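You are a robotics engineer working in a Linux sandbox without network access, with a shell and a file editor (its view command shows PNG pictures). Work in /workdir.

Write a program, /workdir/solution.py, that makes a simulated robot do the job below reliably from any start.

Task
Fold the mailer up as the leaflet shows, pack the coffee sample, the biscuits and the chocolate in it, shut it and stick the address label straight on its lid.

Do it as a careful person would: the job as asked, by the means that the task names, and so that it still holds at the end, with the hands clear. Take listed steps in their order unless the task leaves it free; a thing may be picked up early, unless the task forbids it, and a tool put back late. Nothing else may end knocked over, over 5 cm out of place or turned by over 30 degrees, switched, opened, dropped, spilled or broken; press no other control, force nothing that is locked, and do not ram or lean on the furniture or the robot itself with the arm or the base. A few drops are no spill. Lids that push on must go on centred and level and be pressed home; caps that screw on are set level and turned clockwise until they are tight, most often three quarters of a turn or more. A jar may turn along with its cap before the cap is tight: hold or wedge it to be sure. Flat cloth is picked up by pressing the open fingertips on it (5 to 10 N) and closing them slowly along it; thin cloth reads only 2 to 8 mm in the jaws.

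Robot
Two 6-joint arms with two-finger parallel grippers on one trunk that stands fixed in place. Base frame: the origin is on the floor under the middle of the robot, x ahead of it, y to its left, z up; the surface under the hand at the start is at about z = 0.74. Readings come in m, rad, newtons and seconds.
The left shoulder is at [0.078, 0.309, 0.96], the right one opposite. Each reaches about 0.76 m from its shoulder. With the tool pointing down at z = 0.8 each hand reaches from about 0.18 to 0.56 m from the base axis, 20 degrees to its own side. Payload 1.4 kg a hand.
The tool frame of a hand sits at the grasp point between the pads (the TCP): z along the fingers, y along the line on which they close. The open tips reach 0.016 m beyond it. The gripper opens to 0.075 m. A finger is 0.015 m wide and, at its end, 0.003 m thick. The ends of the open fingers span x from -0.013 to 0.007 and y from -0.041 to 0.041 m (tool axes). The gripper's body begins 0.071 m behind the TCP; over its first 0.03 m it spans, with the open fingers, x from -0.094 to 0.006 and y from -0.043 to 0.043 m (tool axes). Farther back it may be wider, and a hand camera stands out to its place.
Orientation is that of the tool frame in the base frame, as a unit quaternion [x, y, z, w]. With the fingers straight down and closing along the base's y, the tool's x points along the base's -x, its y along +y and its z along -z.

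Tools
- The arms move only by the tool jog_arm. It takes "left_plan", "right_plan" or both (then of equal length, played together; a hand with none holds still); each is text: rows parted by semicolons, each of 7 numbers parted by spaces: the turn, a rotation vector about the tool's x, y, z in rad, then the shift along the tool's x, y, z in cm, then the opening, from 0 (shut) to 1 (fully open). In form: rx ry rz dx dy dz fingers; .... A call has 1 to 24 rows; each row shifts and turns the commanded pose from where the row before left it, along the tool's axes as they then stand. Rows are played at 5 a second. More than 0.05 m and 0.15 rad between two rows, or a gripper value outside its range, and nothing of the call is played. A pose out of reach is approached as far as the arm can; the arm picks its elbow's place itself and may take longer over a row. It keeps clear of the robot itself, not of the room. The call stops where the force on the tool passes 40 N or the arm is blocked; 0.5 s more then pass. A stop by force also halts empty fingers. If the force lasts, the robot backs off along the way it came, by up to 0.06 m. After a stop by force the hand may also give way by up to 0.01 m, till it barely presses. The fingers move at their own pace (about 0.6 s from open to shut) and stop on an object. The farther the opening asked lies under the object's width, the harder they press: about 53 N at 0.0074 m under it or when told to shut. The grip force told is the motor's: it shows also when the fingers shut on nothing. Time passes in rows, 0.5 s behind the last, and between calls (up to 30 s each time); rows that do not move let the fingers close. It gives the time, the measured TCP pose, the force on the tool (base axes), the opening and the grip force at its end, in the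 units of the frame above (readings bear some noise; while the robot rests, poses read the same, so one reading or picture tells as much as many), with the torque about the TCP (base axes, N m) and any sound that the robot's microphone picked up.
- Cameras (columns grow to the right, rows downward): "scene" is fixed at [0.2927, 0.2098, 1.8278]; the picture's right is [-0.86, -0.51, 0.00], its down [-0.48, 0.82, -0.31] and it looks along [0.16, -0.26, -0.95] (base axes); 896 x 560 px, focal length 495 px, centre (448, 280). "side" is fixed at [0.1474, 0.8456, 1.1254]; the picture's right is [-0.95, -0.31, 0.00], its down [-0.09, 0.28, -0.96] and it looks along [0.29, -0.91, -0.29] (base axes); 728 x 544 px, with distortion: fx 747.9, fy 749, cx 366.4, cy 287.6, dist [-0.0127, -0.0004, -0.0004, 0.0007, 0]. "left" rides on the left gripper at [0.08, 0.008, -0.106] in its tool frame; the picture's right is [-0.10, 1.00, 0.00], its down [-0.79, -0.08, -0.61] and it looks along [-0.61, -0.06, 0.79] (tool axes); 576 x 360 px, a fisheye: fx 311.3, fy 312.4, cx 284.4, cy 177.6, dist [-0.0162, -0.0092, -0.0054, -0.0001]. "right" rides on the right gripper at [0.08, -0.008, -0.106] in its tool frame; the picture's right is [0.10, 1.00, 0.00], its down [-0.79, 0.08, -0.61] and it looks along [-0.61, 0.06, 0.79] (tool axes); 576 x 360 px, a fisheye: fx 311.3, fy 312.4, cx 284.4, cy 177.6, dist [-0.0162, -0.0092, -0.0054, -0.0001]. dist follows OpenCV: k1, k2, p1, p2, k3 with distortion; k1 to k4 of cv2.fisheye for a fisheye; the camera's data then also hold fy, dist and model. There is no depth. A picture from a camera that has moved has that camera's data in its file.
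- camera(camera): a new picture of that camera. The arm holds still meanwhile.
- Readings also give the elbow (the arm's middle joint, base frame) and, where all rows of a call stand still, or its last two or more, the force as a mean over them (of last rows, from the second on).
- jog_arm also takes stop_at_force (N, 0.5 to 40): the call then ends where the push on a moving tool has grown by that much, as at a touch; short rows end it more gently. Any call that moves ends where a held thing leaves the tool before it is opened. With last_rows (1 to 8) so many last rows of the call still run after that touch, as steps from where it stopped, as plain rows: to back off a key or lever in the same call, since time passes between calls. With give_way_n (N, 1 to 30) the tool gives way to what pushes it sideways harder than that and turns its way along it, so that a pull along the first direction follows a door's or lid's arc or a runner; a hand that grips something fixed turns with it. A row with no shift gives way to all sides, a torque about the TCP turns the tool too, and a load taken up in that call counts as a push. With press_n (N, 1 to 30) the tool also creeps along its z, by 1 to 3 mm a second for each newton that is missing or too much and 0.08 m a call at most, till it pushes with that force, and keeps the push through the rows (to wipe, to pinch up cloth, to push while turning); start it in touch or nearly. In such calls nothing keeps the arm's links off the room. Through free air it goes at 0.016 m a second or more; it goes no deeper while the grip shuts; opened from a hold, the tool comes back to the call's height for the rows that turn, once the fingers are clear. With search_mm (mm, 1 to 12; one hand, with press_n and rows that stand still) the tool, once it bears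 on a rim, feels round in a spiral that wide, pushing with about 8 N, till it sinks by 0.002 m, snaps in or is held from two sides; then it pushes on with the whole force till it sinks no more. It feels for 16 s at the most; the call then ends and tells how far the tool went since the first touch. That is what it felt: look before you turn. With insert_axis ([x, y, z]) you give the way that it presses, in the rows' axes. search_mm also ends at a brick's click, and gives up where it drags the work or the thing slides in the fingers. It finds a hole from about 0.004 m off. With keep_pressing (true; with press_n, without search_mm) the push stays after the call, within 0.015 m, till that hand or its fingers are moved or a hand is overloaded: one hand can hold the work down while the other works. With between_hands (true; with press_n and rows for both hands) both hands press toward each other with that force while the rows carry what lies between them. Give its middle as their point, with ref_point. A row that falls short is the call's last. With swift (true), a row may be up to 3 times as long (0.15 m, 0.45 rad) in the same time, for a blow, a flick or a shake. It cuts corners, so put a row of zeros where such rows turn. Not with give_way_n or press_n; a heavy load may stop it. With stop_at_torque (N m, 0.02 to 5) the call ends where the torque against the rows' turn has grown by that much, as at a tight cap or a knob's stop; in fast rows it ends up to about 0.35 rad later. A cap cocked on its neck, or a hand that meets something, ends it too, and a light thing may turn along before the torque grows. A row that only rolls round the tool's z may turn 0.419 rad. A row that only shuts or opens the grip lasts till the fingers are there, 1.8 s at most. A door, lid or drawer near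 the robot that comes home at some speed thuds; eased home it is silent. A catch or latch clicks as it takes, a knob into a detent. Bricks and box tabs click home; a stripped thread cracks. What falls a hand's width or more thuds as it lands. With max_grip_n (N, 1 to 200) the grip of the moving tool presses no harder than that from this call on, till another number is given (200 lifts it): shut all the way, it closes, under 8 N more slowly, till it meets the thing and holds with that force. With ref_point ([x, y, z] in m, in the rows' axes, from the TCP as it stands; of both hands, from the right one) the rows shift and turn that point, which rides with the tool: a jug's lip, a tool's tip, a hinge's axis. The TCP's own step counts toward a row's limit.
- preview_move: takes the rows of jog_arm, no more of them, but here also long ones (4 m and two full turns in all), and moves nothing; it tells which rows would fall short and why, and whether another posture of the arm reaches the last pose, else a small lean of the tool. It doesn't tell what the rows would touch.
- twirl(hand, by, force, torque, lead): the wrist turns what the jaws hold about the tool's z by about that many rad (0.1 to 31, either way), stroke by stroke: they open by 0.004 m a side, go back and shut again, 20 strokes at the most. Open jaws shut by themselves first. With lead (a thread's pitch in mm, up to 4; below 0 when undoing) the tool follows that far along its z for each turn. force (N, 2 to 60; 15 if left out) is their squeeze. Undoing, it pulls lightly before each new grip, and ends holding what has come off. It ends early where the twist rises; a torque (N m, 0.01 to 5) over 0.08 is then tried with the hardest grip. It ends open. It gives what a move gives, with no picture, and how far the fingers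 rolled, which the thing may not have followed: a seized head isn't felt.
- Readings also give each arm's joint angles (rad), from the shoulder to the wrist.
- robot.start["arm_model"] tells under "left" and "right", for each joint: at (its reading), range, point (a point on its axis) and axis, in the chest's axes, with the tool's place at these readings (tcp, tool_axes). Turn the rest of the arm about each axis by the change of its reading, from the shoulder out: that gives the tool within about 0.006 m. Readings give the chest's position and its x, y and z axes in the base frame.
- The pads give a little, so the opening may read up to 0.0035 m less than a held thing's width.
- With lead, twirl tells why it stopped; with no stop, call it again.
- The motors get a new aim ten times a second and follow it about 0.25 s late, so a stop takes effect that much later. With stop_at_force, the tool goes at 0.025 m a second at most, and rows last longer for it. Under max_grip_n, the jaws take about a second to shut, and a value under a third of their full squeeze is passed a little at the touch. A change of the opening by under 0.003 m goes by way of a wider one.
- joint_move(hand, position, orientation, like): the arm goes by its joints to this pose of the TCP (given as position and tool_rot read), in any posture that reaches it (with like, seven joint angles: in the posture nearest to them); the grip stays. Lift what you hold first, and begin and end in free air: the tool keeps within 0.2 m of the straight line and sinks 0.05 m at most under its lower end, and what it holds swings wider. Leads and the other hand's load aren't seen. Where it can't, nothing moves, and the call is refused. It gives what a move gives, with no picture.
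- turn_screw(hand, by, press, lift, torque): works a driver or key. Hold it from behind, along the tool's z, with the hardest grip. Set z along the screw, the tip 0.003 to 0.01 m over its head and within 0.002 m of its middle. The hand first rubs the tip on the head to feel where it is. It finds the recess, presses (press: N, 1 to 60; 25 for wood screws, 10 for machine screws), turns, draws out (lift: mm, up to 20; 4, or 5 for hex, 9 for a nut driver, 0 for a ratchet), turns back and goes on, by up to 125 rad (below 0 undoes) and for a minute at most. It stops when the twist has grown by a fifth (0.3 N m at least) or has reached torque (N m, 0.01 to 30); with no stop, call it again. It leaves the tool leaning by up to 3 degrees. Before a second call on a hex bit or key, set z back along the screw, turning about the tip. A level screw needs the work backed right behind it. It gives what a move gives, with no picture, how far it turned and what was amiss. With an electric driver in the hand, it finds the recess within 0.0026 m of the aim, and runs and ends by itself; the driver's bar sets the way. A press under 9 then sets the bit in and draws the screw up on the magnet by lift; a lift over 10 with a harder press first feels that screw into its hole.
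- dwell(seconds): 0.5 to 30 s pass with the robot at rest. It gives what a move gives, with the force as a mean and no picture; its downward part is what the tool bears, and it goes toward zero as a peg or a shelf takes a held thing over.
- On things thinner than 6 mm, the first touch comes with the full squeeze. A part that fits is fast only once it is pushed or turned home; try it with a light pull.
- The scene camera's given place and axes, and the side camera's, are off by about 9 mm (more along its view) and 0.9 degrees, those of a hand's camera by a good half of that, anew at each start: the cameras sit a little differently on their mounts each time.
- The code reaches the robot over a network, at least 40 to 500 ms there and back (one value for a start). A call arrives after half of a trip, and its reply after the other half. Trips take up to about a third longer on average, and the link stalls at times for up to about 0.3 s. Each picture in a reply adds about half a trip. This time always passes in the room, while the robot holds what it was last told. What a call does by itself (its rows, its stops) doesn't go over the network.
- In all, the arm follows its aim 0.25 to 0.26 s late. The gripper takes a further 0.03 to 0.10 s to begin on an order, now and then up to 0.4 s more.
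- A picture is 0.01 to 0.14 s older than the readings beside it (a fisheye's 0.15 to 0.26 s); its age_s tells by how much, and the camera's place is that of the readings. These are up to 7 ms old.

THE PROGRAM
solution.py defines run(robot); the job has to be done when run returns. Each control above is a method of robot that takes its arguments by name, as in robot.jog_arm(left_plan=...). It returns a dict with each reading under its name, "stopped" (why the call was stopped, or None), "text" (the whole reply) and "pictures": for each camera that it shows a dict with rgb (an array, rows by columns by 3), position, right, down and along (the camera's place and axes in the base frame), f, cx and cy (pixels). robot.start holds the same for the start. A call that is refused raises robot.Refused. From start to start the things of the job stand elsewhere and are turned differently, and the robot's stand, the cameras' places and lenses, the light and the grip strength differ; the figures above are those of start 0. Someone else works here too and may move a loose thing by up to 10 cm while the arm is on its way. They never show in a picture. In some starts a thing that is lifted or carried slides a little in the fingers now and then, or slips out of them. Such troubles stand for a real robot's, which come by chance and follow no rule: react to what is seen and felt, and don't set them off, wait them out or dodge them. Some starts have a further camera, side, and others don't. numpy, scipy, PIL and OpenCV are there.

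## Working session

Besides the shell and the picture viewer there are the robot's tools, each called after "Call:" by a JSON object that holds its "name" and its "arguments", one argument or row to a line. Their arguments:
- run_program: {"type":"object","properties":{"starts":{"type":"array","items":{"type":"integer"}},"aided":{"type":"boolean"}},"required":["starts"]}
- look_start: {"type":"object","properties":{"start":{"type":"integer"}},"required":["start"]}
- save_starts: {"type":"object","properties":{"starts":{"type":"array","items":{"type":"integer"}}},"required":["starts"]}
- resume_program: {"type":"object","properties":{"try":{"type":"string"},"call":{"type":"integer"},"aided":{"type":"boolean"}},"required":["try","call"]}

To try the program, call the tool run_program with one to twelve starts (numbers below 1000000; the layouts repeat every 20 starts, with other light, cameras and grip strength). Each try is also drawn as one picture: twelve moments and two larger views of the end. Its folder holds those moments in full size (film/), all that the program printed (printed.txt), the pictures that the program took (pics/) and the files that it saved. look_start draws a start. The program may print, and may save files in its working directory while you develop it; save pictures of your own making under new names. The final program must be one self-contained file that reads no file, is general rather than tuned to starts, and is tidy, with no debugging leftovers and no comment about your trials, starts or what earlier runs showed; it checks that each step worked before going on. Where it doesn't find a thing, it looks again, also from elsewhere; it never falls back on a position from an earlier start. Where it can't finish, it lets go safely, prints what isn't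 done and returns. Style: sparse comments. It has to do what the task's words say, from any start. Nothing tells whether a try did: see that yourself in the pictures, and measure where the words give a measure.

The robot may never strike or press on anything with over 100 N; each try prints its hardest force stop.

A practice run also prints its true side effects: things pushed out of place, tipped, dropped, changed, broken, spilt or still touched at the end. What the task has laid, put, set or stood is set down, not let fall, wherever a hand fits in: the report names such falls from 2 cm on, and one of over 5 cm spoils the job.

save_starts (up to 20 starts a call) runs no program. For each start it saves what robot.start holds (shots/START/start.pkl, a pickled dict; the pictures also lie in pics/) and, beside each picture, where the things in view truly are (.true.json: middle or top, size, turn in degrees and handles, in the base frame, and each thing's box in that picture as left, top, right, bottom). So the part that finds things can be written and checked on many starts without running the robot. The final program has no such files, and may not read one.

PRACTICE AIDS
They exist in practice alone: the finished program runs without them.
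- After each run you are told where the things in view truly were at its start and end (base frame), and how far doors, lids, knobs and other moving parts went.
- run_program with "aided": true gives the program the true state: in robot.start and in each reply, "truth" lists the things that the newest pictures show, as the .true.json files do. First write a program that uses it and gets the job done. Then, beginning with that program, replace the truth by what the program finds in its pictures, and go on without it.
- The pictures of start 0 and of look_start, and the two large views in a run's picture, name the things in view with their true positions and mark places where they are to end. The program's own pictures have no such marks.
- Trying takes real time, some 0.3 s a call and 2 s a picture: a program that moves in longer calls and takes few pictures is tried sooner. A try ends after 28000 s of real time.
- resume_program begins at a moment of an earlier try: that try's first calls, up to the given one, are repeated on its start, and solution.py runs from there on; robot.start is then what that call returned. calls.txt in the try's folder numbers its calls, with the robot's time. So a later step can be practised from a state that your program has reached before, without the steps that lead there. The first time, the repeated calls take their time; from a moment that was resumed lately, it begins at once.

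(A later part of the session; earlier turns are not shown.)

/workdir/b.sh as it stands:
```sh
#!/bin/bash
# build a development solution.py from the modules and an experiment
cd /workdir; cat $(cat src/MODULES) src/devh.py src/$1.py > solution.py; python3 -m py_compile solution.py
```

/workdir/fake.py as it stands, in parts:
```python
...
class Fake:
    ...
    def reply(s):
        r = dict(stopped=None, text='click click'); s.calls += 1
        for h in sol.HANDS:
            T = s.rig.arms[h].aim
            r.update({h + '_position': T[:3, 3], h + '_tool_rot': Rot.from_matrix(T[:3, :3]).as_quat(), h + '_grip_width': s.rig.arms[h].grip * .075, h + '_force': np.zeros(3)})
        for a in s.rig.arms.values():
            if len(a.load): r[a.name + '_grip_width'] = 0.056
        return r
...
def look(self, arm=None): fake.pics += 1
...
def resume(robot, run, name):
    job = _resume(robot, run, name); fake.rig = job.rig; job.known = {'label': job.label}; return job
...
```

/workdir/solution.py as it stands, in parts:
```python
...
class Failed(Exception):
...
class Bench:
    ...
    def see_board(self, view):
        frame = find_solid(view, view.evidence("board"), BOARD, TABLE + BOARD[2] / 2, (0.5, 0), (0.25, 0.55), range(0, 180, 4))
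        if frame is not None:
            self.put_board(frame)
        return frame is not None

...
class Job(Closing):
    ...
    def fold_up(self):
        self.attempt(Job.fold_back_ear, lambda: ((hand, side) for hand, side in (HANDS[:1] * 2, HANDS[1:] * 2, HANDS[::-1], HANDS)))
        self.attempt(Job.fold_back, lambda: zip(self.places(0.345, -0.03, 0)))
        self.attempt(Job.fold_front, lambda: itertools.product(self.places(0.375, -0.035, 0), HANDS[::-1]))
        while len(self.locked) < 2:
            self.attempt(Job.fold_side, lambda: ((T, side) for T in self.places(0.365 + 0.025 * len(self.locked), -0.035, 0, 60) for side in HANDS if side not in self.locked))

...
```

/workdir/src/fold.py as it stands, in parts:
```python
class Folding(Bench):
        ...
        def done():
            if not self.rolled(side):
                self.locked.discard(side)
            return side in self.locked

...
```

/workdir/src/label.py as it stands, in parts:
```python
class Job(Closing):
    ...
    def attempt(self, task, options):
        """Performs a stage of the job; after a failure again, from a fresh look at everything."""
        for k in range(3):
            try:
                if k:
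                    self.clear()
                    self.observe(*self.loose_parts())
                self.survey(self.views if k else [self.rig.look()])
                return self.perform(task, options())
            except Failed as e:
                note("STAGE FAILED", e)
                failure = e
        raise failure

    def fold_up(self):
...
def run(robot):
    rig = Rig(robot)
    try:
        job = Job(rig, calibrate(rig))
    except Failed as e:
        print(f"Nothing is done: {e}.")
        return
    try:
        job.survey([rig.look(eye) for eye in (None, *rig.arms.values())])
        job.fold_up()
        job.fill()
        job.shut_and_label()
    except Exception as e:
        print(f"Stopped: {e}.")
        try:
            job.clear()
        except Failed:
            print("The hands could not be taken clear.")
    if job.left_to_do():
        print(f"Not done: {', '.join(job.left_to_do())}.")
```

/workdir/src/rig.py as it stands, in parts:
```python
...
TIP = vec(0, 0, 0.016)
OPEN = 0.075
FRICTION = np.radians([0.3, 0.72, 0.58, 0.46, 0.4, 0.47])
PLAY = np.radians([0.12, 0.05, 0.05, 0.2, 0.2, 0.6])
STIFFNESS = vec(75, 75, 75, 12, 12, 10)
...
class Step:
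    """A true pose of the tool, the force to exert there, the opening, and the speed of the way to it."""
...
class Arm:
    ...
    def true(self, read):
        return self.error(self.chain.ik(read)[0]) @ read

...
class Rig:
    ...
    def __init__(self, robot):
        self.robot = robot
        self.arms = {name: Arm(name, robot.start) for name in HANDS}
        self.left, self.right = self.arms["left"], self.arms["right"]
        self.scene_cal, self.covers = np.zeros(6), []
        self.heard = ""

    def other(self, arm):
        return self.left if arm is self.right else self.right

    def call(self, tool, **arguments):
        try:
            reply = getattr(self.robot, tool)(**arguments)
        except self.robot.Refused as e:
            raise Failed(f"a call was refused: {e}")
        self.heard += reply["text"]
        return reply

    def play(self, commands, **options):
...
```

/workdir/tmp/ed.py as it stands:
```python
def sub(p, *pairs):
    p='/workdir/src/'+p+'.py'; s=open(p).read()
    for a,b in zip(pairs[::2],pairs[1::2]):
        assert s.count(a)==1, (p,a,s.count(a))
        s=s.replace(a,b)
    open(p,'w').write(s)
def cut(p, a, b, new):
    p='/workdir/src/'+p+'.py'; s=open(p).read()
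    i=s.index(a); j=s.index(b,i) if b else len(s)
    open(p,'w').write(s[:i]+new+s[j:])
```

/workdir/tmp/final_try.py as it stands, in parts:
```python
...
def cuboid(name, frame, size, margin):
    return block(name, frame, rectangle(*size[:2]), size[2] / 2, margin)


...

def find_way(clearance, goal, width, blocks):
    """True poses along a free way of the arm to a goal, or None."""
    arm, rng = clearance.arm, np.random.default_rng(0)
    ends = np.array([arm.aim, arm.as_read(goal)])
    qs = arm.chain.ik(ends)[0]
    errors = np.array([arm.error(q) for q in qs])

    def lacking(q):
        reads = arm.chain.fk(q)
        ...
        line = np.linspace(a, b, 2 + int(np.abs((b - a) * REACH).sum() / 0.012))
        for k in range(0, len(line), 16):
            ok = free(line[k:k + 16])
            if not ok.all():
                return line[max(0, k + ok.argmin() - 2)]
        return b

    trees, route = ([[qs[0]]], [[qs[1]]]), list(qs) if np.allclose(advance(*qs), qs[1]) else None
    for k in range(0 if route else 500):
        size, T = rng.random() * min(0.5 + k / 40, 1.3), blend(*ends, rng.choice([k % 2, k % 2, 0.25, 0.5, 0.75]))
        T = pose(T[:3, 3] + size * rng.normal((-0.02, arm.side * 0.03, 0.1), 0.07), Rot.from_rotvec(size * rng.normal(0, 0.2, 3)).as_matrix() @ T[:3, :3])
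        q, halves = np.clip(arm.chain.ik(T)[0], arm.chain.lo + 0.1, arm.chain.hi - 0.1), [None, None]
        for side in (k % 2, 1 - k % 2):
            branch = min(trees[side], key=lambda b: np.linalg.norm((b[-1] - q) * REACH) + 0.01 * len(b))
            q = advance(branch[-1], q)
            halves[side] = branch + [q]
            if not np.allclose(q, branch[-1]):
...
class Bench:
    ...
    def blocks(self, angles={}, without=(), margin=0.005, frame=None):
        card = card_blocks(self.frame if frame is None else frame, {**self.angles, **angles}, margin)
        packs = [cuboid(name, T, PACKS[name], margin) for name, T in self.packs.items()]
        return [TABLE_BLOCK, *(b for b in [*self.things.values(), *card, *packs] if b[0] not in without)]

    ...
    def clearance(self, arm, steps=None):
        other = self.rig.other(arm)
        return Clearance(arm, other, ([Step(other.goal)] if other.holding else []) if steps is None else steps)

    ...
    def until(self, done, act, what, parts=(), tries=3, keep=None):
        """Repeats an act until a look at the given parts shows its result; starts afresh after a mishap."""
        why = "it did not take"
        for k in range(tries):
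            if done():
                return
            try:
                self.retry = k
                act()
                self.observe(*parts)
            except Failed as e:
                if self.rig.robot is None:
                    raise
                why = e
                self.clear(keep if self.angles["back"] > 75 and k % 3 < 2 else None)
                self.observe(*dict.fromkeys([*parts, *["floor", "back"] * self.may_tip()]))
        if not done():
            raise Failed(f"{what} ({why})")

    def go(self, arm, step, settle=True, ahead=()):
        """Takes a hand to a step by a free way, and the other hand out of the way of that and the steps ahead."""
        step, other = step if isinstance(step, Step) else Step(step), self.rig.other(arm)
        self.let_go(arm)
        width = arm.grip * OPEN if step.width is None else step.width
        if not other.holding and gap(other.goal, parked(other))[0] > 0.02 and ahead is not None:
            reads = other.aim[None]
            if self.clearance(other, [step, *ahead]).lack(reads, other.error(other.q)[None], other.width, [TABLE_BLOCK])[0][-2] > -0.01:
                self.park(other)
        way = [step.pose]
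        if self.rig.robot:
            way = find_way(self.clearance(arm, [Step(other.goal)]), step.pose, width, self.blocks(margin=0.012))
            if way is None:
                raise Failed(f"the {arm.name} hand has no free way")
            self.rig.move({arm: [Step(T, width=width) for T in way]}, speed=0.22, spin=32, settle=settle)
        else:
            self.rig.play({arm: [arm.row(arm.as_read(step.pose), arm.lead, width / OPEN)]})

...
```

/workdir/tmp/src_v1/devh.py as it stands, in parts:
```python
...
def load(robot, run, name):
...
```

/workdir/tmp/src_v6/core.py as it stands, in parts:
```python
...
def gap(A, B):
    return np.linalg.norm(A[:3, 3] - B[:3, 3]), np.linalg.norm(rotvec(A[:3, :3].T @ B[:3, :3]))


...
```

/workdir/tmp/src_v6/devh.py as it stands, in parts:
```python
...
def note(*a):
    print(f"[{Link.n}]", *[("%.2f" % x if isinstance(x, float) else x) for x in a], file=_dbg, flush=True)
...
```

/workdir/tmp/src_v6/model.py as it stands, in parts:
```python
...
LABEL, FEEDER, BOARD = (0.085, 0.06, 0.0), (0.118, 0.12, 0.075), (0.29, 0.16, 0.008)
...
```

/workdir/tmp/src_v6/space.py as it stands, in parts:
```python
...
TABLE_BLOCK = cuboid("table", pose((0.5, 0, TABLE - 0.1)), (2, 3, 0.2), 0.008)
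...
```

View /workdir/tmp/m.png

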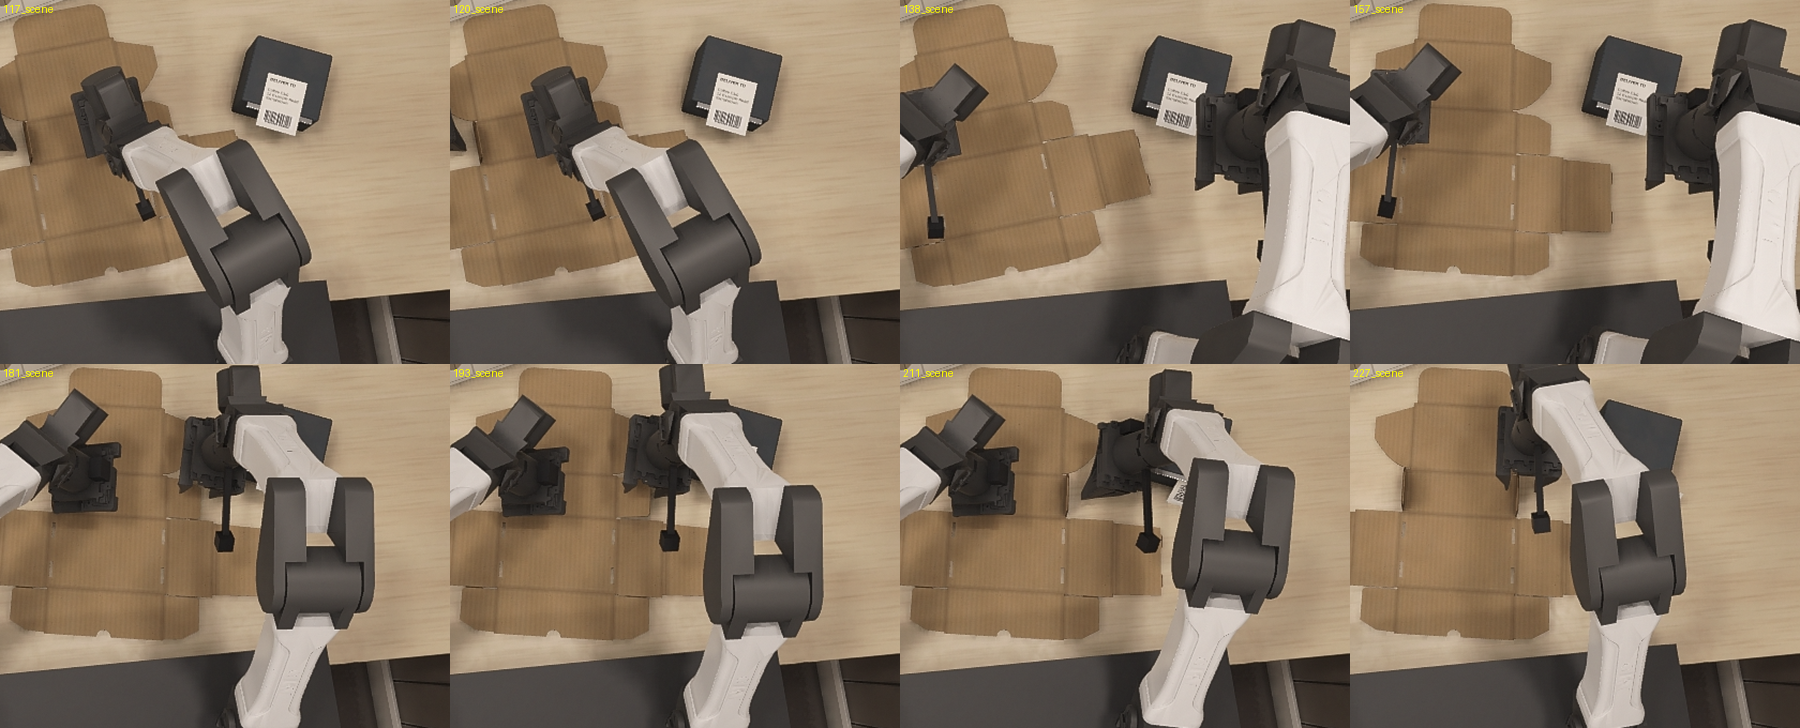

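```bash
cd /workdir; cat > tmp/e.py <<'EOF'
import sys; sys.path.insert(0,'/workdir/tmp')
from ed import sub, cut
sub('job', '''        return [TABLE_BLOCK, *(b for b in [*self.things.values(), *card, *packs] if b[0] not in without)]''',
'''        label = [] if self.shut or self.label is None else [cuboid("label", self.label, LABEL, 0.012)]
        return [TABLE_BLOCK, *(b for b in [*self.things.values(), *label, *card, *packs] if b[0] not in without)]''',
'''            way = find_way(self.clearance(arm, [Step(other.goal)]), step.pose, width, self.blocks(margin=0.012))
''', '''            clearance, blocks = self.clearance(arm, [Step(other.goal)]), self.blocks(margin=0.012)
            wide = [(*b[:3], b[3] + 0.012 * (b[0] in ("label", "tuck") or "wing" in b[0])) for b in blocks]
            way = find_way(clearance, step.pose, width, wide, 120 * (gap(arm.goal, step.pose)[0] > 0.1)) or find_way(clearance, step.pose, width, blocks, 500)
''', '''            if done():
                return
            try:
                self.retry = k
''', '''            if done():
                return
            if k and self.rig.time > PATIENCE:
                break
            try:
                self.retry = k
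''')
sub('space', 'def find_way(clearance, goal, width, blocks):', 'def find_way(clearance, goal, width, blocks, samples):', 'range(0 if route else 500)', 'range(0 if route else samples)')
sub('rig', 'OPEN = 0.075\n', 'OPEN = 0.075\nPATIENCE = 1700  # Seconds after which a failed step is not begun again.\n', '''        self.heard = ""
''', '''        self.heard, self.time = "", 0.0
''', '''        self.heard += reply["text"]
''', '''        self.heard += reply["text"]
        self.time = reply.get("time_s") or self.time
''')
sub('label', '''                failure = e
        raise failure
''', '''                if k == 2 or self.rig.time > PATIENCE:
                    raise
''', '''            except Failed as e:
                note("STAGE FAILED", e)
''', '''            except Failed:
                note("STAGE FAILED", sys.exc_info()[1])
''')
EOF
python3 tmp/e.py; grep -n "find_way" src/*.py fake.py | cut -c1-90; ./b.sh x2; python3 - <<'EOF'
import json, glob, numpy as np
r = []
for n in range(20):
    t = {}
    for f in glob.glob(f'/workdir/shots/{n}/pics/*.true.json') + glob.glob(f'/workdir/shots/{n}/*.true.json'):
        d = json.load(open(f)); d = d if isinstance(d, list) else d.get('things', d.get('truth'))
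        t.update({x['name']: x for x in d})
    if 'address label' in t: r.append((round(float(np.linalg.norm(np.subtract(t['mailer']['centre'], t['address label']['centre'])[:2])), 3), t['address label']['centre'][1], n))
print(sorted(r))
open('/workdir/tmp/order', 'w').write(' '.join(str(x[2]) for x in sorted(r)))
EOF
o=($(cat tmp/order)); (OMP_NUM_THREADS=1 timeout 200 python3 fake.py 15 ${o[0]} ${o[2]} ${o[4]} > tmp/f1.txt 2>&1 &  OMP_NUM_THREADS=1 timeout 200 python3 fake.py ${o[1]} ${o[3]} ${o[5]} ${o[6]} > tmp/f2.txt 2>&1; wait); grep -h "==\|CRASH\|MISHAP\|STAGE\|robot time\|Error\|chose fold_back \|plan.*label " tmp/f1.txt tmp/f2.txt | cut -c1-150
```

```text
src/job.py:197:            way = find_way(clearance, step.pose, width, wide, 120 * (gap(ar
src/space.py:142:def find_way(clearance, goal, width, blocks, samples):
[(0.306, -0.427, 15), (0.321, -0.337, 7), (0.328, -0.376, 16), (0.331, -0.541, 2), (0.332, -0.45, 4), (0.332, -0.34, 11), (0.333, -0.361, 1), (0.335, -0.313, 19), (0.338, -0.467, 14), (0.341, -0.431, 5), (0.342, -0.362, 17), (0.346, -0.471, 13), (0.35, -0.347, 8), (0.353, -0.403, 3), (0.357, -0.49, 0), (0.364, -0.426, 9), (0.368, -0.491, 18), (0.368, -0.434, 6), (0.369, -0.459, 10), (0.379, -0.413, 12)]
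=== start 15
 chose fold_back 0 (0.305 -0.055 0) lack 3.0
TypeError: 'NoneType' object is not subscriptable
=== start 7
 chose fold_back 0 (0.345 -0.005 0) lack 0.0
robot time 788 s, 347 calls, 205 pics, cpu 42 s
=== start 2
 chose fold_back 2 (0.345 -0.130 0) lack 3.3
robot time 743 s, 322 calls, 192 pics, cpu 57 s
=== start 11
 chose fold_back 0 (0.345 -0.030 0) lack 0.0
robot time 789 s, 341 calls, 208 pics, cpu 41 s
=== start 1
 chose fold_back 1 (0.345 -0.030 18) lack 0.2
robot time 754 s, 336 calls, 202 pics, cpu 42 s
```

```bash
cd /workdir; tail -32 tmp/f1.txt | cut -c1-170; cat fake.py | head -60
```

```text
    self.until(lambda: name in self.stowed, lambda: self.stow_again(name), f"the {name} is not packed", tries=5)
                                                    ~~~~~~~~~~~~~~~^^^^^^
  File "solution.py", line 1960, in stow_again
    self.perform(Packing.stow, [(name, hand, drawn) for drawn in (False, True) for hand in HANDS])
    ~~~~~~~~~~~~^^^^^^^^^^^^^^^^^^^^^^^^^^^^^^^^^^^^^^^^^^^^^^^^^^^^^^^^^^^^^^^^^^^^^^^^^^^^^^^^^^
  File "solution.py", line 1373, in perform
    return task(self, *self.choose(task, options))
                       ~~~~~~~~~~~^^^^^^^^^^^^^^^
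  File "solution.py", line 1358, in choose
    task(twin, *option)
    ~~~~^^^^^^^^^^^^^^^
  File "solution.py", line 2030, in stow
    self.draw_pack(arm, name)
    ~~~~~~~~~~~~~~^^^^^^^^^^^
  File "solution.py", line 2005, in draw_pack
    self.drag_board(arm, excess * unit((arm.chain.point[0] - self.packs[name][:3, 3]) * (1, 1, 0)))
    ~~~~~~~~~~~~~~~^^^^^^^^^^^^^^^^^^^^^^^^^^^^^^^^^^^^^^^^^^^^^^^^^^^^^^^^^^^^^^^^^^^^^^^^^^^^^^^^
  File "solution.py", line 1991, in drag_board
    steps = self.plan(arm, (touches(along, lean) for along in (0, -0.04, 0.04, -0.08, 0.08) for lean in (15, 30, 42)), supple=1)
  File "solution.py", line 1339, in plan
    for k, touches in enumerate(choices):
                      ~~~~~~~~~^^^^^^^^^
  File "solution.py", line 1991, in <genexpr>
    steps = self.plan(arm, (touches(along, lean) for along in (0, -0.04, 0.04, -0.08, 0.08) for lean in (15, 30, 42)), supple=1)
                            ~~~~~~~^^^^^^^^^^^^^
  File "solution.py", line 1984, in touches
    at, drag = apply(before, (along, 0, BOARD[2] / 2)), 3 * unit(shift)
               ~~~~~^^^^^^^^^^^^^^^^^^^^^^^^^^^^^^^^^^
  File "solution.py", line 48, in apply
    return np.asarray(p, float) @ T[:3, :3].T + T[:3, 3]
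                                  ~^^^^^^^^
TypeError: 'NoneType' object is not subscriptable
# kinematic stand-in for the robot, to check plans offline:  python3 fake.py [starts | r]
import sys, pickle, os, json, glob, time, traceback, numpy as np, types
os.environ['OMP_NUM_THREADS']='1'
from scipy.spatial.transform import Rotation as Rot
os.chdir('/workdir/tmp')
sol = types.ModuleType('sol'); sys.modules['sol'] = sol
exec(compile(open(os.environ.get('SOL', '/workdir/solution.py')).read(), 'solution.py', 'exec'), sol.__dict__)
class Fake:
    Refused = RuntimeError
    def __init__(s, start):
        s.start = pickle.load(open(f'/workdir/shots/{start}/start.pkl', 'rb')); s.t = 0; s.calls = 0; s.pics = 0; s.truth = {}
        for f in glob.glob(f'/workdir/shots/{start}/pics/*.true.json'):
            j = json.load(open(f))
            for t in (j if isinstance(j, list) else j.get('things', j)): s.truth[t['name']] = t
    def reply(s):
        r = dict(stopped=None, text='click click'); s.calls += 1
        for h in sol.HANDS:
            T = s.rig.arms[h].aim
            r.update({h + '_position': T[:3, 3], h + '_tool_rot': Rot.from_matrix(T[:3, :3]).as_quat(), h + '_grip_width': s.rig.arms[h].grip * .075, h + '_force': np.zeros(3)})
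        for a in s.rig.arms.values():
            if len(a.load): r[a.name + '_grip_width'] = 0.056
        return r
    def jog_arm(s, **kw):
        for h in sol.HANDS:
            if h + '_plan' in kw:
                rows = np.array([r.split() for r in kw[h + '_plan'].split(';')], float)
                if np.linalg.norm(rows[:, :3], axis=1).max() > .15 or np.linalg.norm(rows[:, 3:6], axis=1).max() > 5: print('ROW TOO LONG')
        s.t += len(rows) / 5 + .6
        return s.reply()
    def preview_move(s, **kw): return dict(text='every row is in reach')
    def dwell(s, seconds): s.t += seconds; return s.reply()
sol.FAKE = True
sol.note = lambda *a: print(*[("%.2f" % x if isinstance(x, float) else x) for x in a], flush=True)
def look(self, arm=None): fake.pics += 1
def grip(self, arm, *a): self.set_width(arm, 0)
def see_pack(self, view, name, **kw):
    if name in self.known: self.packs[name] = self.known[name]
    return True
def see_label(self, view, **kw):
    self.label = self.known['label']; self.things["feeder"] = sol.cuboid("feeder", self.label @ sol.pose((0.041, 0, -0.0375)), sol.FEEDER, 0.012); return True
def seek_pack(self, name): pass
def stow_again(self, name):
    if self.lies_well(name): self.stowed.append(name)
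    else: self.perform(sol.Packing.stow, [(name, hand, drawn) for drawn in (False, True) for hand in sol.HANDS])
sol.Rig.look, sol.Rig.grip = look, grip
sol.Bench.see_label, sol.Packing.seek_pack = see_label, seek_pack
sol.Bench.see_pack = lambda *a, **k: True
sol.Job.see_held_label = lambda self, view, guess: guess
sol.card_above = lambda *a: 0
_sb = sol.Bench.see_board
sol.Bench.see_board = lambda self, view: view and _sb(self, view)
sol.Job.label_turn = lambda self: 0
_survey = sol.Bench.survey
sol.Bench.survey = lambda self, views: _survey(self, [v for v in views if v])
_resume = sol.resume
def resume(robot, run, name):
    job = _resume(robot, run, name); fake.rig = job.rig; job.known = {'label': job.label}; return job
sol.resume = resume
def begin(robot):
    rig = fake.rig = sol.Rig(robot); T = fake.truth
```

```bash
cd /workdir; cat > tmp/e.py <<'EOF'
import sys; sys.path.insert(0,'/workdir/tmp')
from ed import sub, cut
sub('pack', '''                self.see_board(self.rig.look())
            return self.board
''', '''                self.see_board(self.rig.look())
            if self.board is None:
                raise Failed("the board is not to be seen")
            return self.board
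''')
EOF
python3 tmp/e.py; cat > src/x7.py <<'EOF'
def main(robot):
    job = resume(robot, "087_start135", "fold_back_ear_left_left"); job.rig.time = 0
    job.fold_up()
EOF
./b.sh x7; cp solution.py tmp/sol7.py; ./b.sh x2; cp solution.py tmp/sol2.py
( (SOL=/workdir/tmp/sol7.py timeout 100 python3 fake.py 15; SOL=/workdir/tmp/sol2.py timeout 70 python3 fake.py 19) > tmp/f1.txt 2>&1 & SOL=/workdir/tmp/sol2.py timeout 130 python3 fake.py 16 4 > tmp/f2.txt 2>&1; wait); grep -h "==\|CRASH\|MISHAP\|STAGE\|robot time\|Error\|chose fold_\(back\|front\|side\) \|plan.*label " tmp/f1.txt tmp/f2.txt | cut -c1-150; python3 mk.py; grep -n "note(\|probe(\|trace(\| st(\|open(\|pickle\|VERBOSE\|sys\." solution.py; wc -l solution.py; grep -n "def follow" -A12 solution.py; grep -n "def attempt" -A14 solution.py
```

```text
=== start 15
 chose fold_back 4 (0.325 -0.155 -9) lack 1.9
 chose fold_front 4 (0.375 -0.085 0) right lack 3.6
 chose fold_side 1 (0.374 -0.086 -0) right lack 4.1
 chose fold_side 0 (0.376 -0.086 0) left lack 0.0
robot time 347 s, 157 calls, 85 pics, cpu 66 s
=== start 19
 chose fold_back 0 (0.345 -0.030 0) lack 0.0
 chose fold_front 0 (0.375 -0.035 0) right lack 2.8
 chose fold_side 0 (0.377 -0.036 0) left lack 1.6
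 chose fold_side 0 (0.377 -0.035 -0) right lack 1.1
=== start 16
 chose fold_back 0 (0.345 -0.030 0) lack 0.0
 chose fold_front 2 (0.375 -0.035 0) right lack 3.2
 chose fold_side 1 (0.372 -0.035 2) right lack 1.8
 chose fold_side 1 (0.390 -0.035 0) left lack 0.2
robot time 748 s, 325 calls, 195 pics, cpu 77 s
=== start 4
 chose fold_back 0 (0.345 -0.080 0) lack 0.0
 chose fold_front 2 (0.375 -0.085 0) right lack 3.2
 chose fold_side 0 (0.375 -0.086 -0) left lack 0.0
 chose fold_side 0 (0.390 -0.035 0) right lack 0.0
undefined: set()
unused: []
2448 lines
2452 solution.py
835:    def follow(self, arm, steps, shift, within, across, **pace):
836-        """Moves step by step, shifted against what pushes the tip off its way in a plane. Returns the shift that this took."""
837-        for step in steps:
838-            for _ in range(4):
839-                self.move({arm: replace(step, pose=pose(shift) @ step.pose)}, **pace)
840-                miss = np.cross(across, np.cross(apply(step.pose, TIP) - arm.tip, across))
841-                if np.abs(miss).max() < within:
842-                    break
843-                shift = np.clip(shift + miss - np.clip(miss, -0.6 * within, 0.6 * within), -0.025, 0.025)
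844-        return shift
845-
846-    def settle(self, *arms, within=0.0008):
847-        """Takes up what friction has left between the aim and the reading."""
2393:    def attempt(self, task, options):
2394-        """Performs a stage of the job; after a failure again, from a fresh look at everything."""
2395-        for k in range(3):
2396-            try:
2397-                if k:
2398-                    self.clear()
2399-                    self.observe(*self.loose_parts())
2400-                self.survey(self.views if k else [self.rig.look()])
2401-                return self.perform(task, options())
2402-            except Failed:
2403-                if k == 2 or self.rig.time > PATIENCE:
2404-                    raise
2405-
2406-    def fold_up(self):
2407-        self.attempt(Job.fold_back_ear, lambda: ((hand, side) for hand, side in (HANDS[:1] * 2, HANDS[1:] * 2, HANDS[::-1], HANDS)))
```

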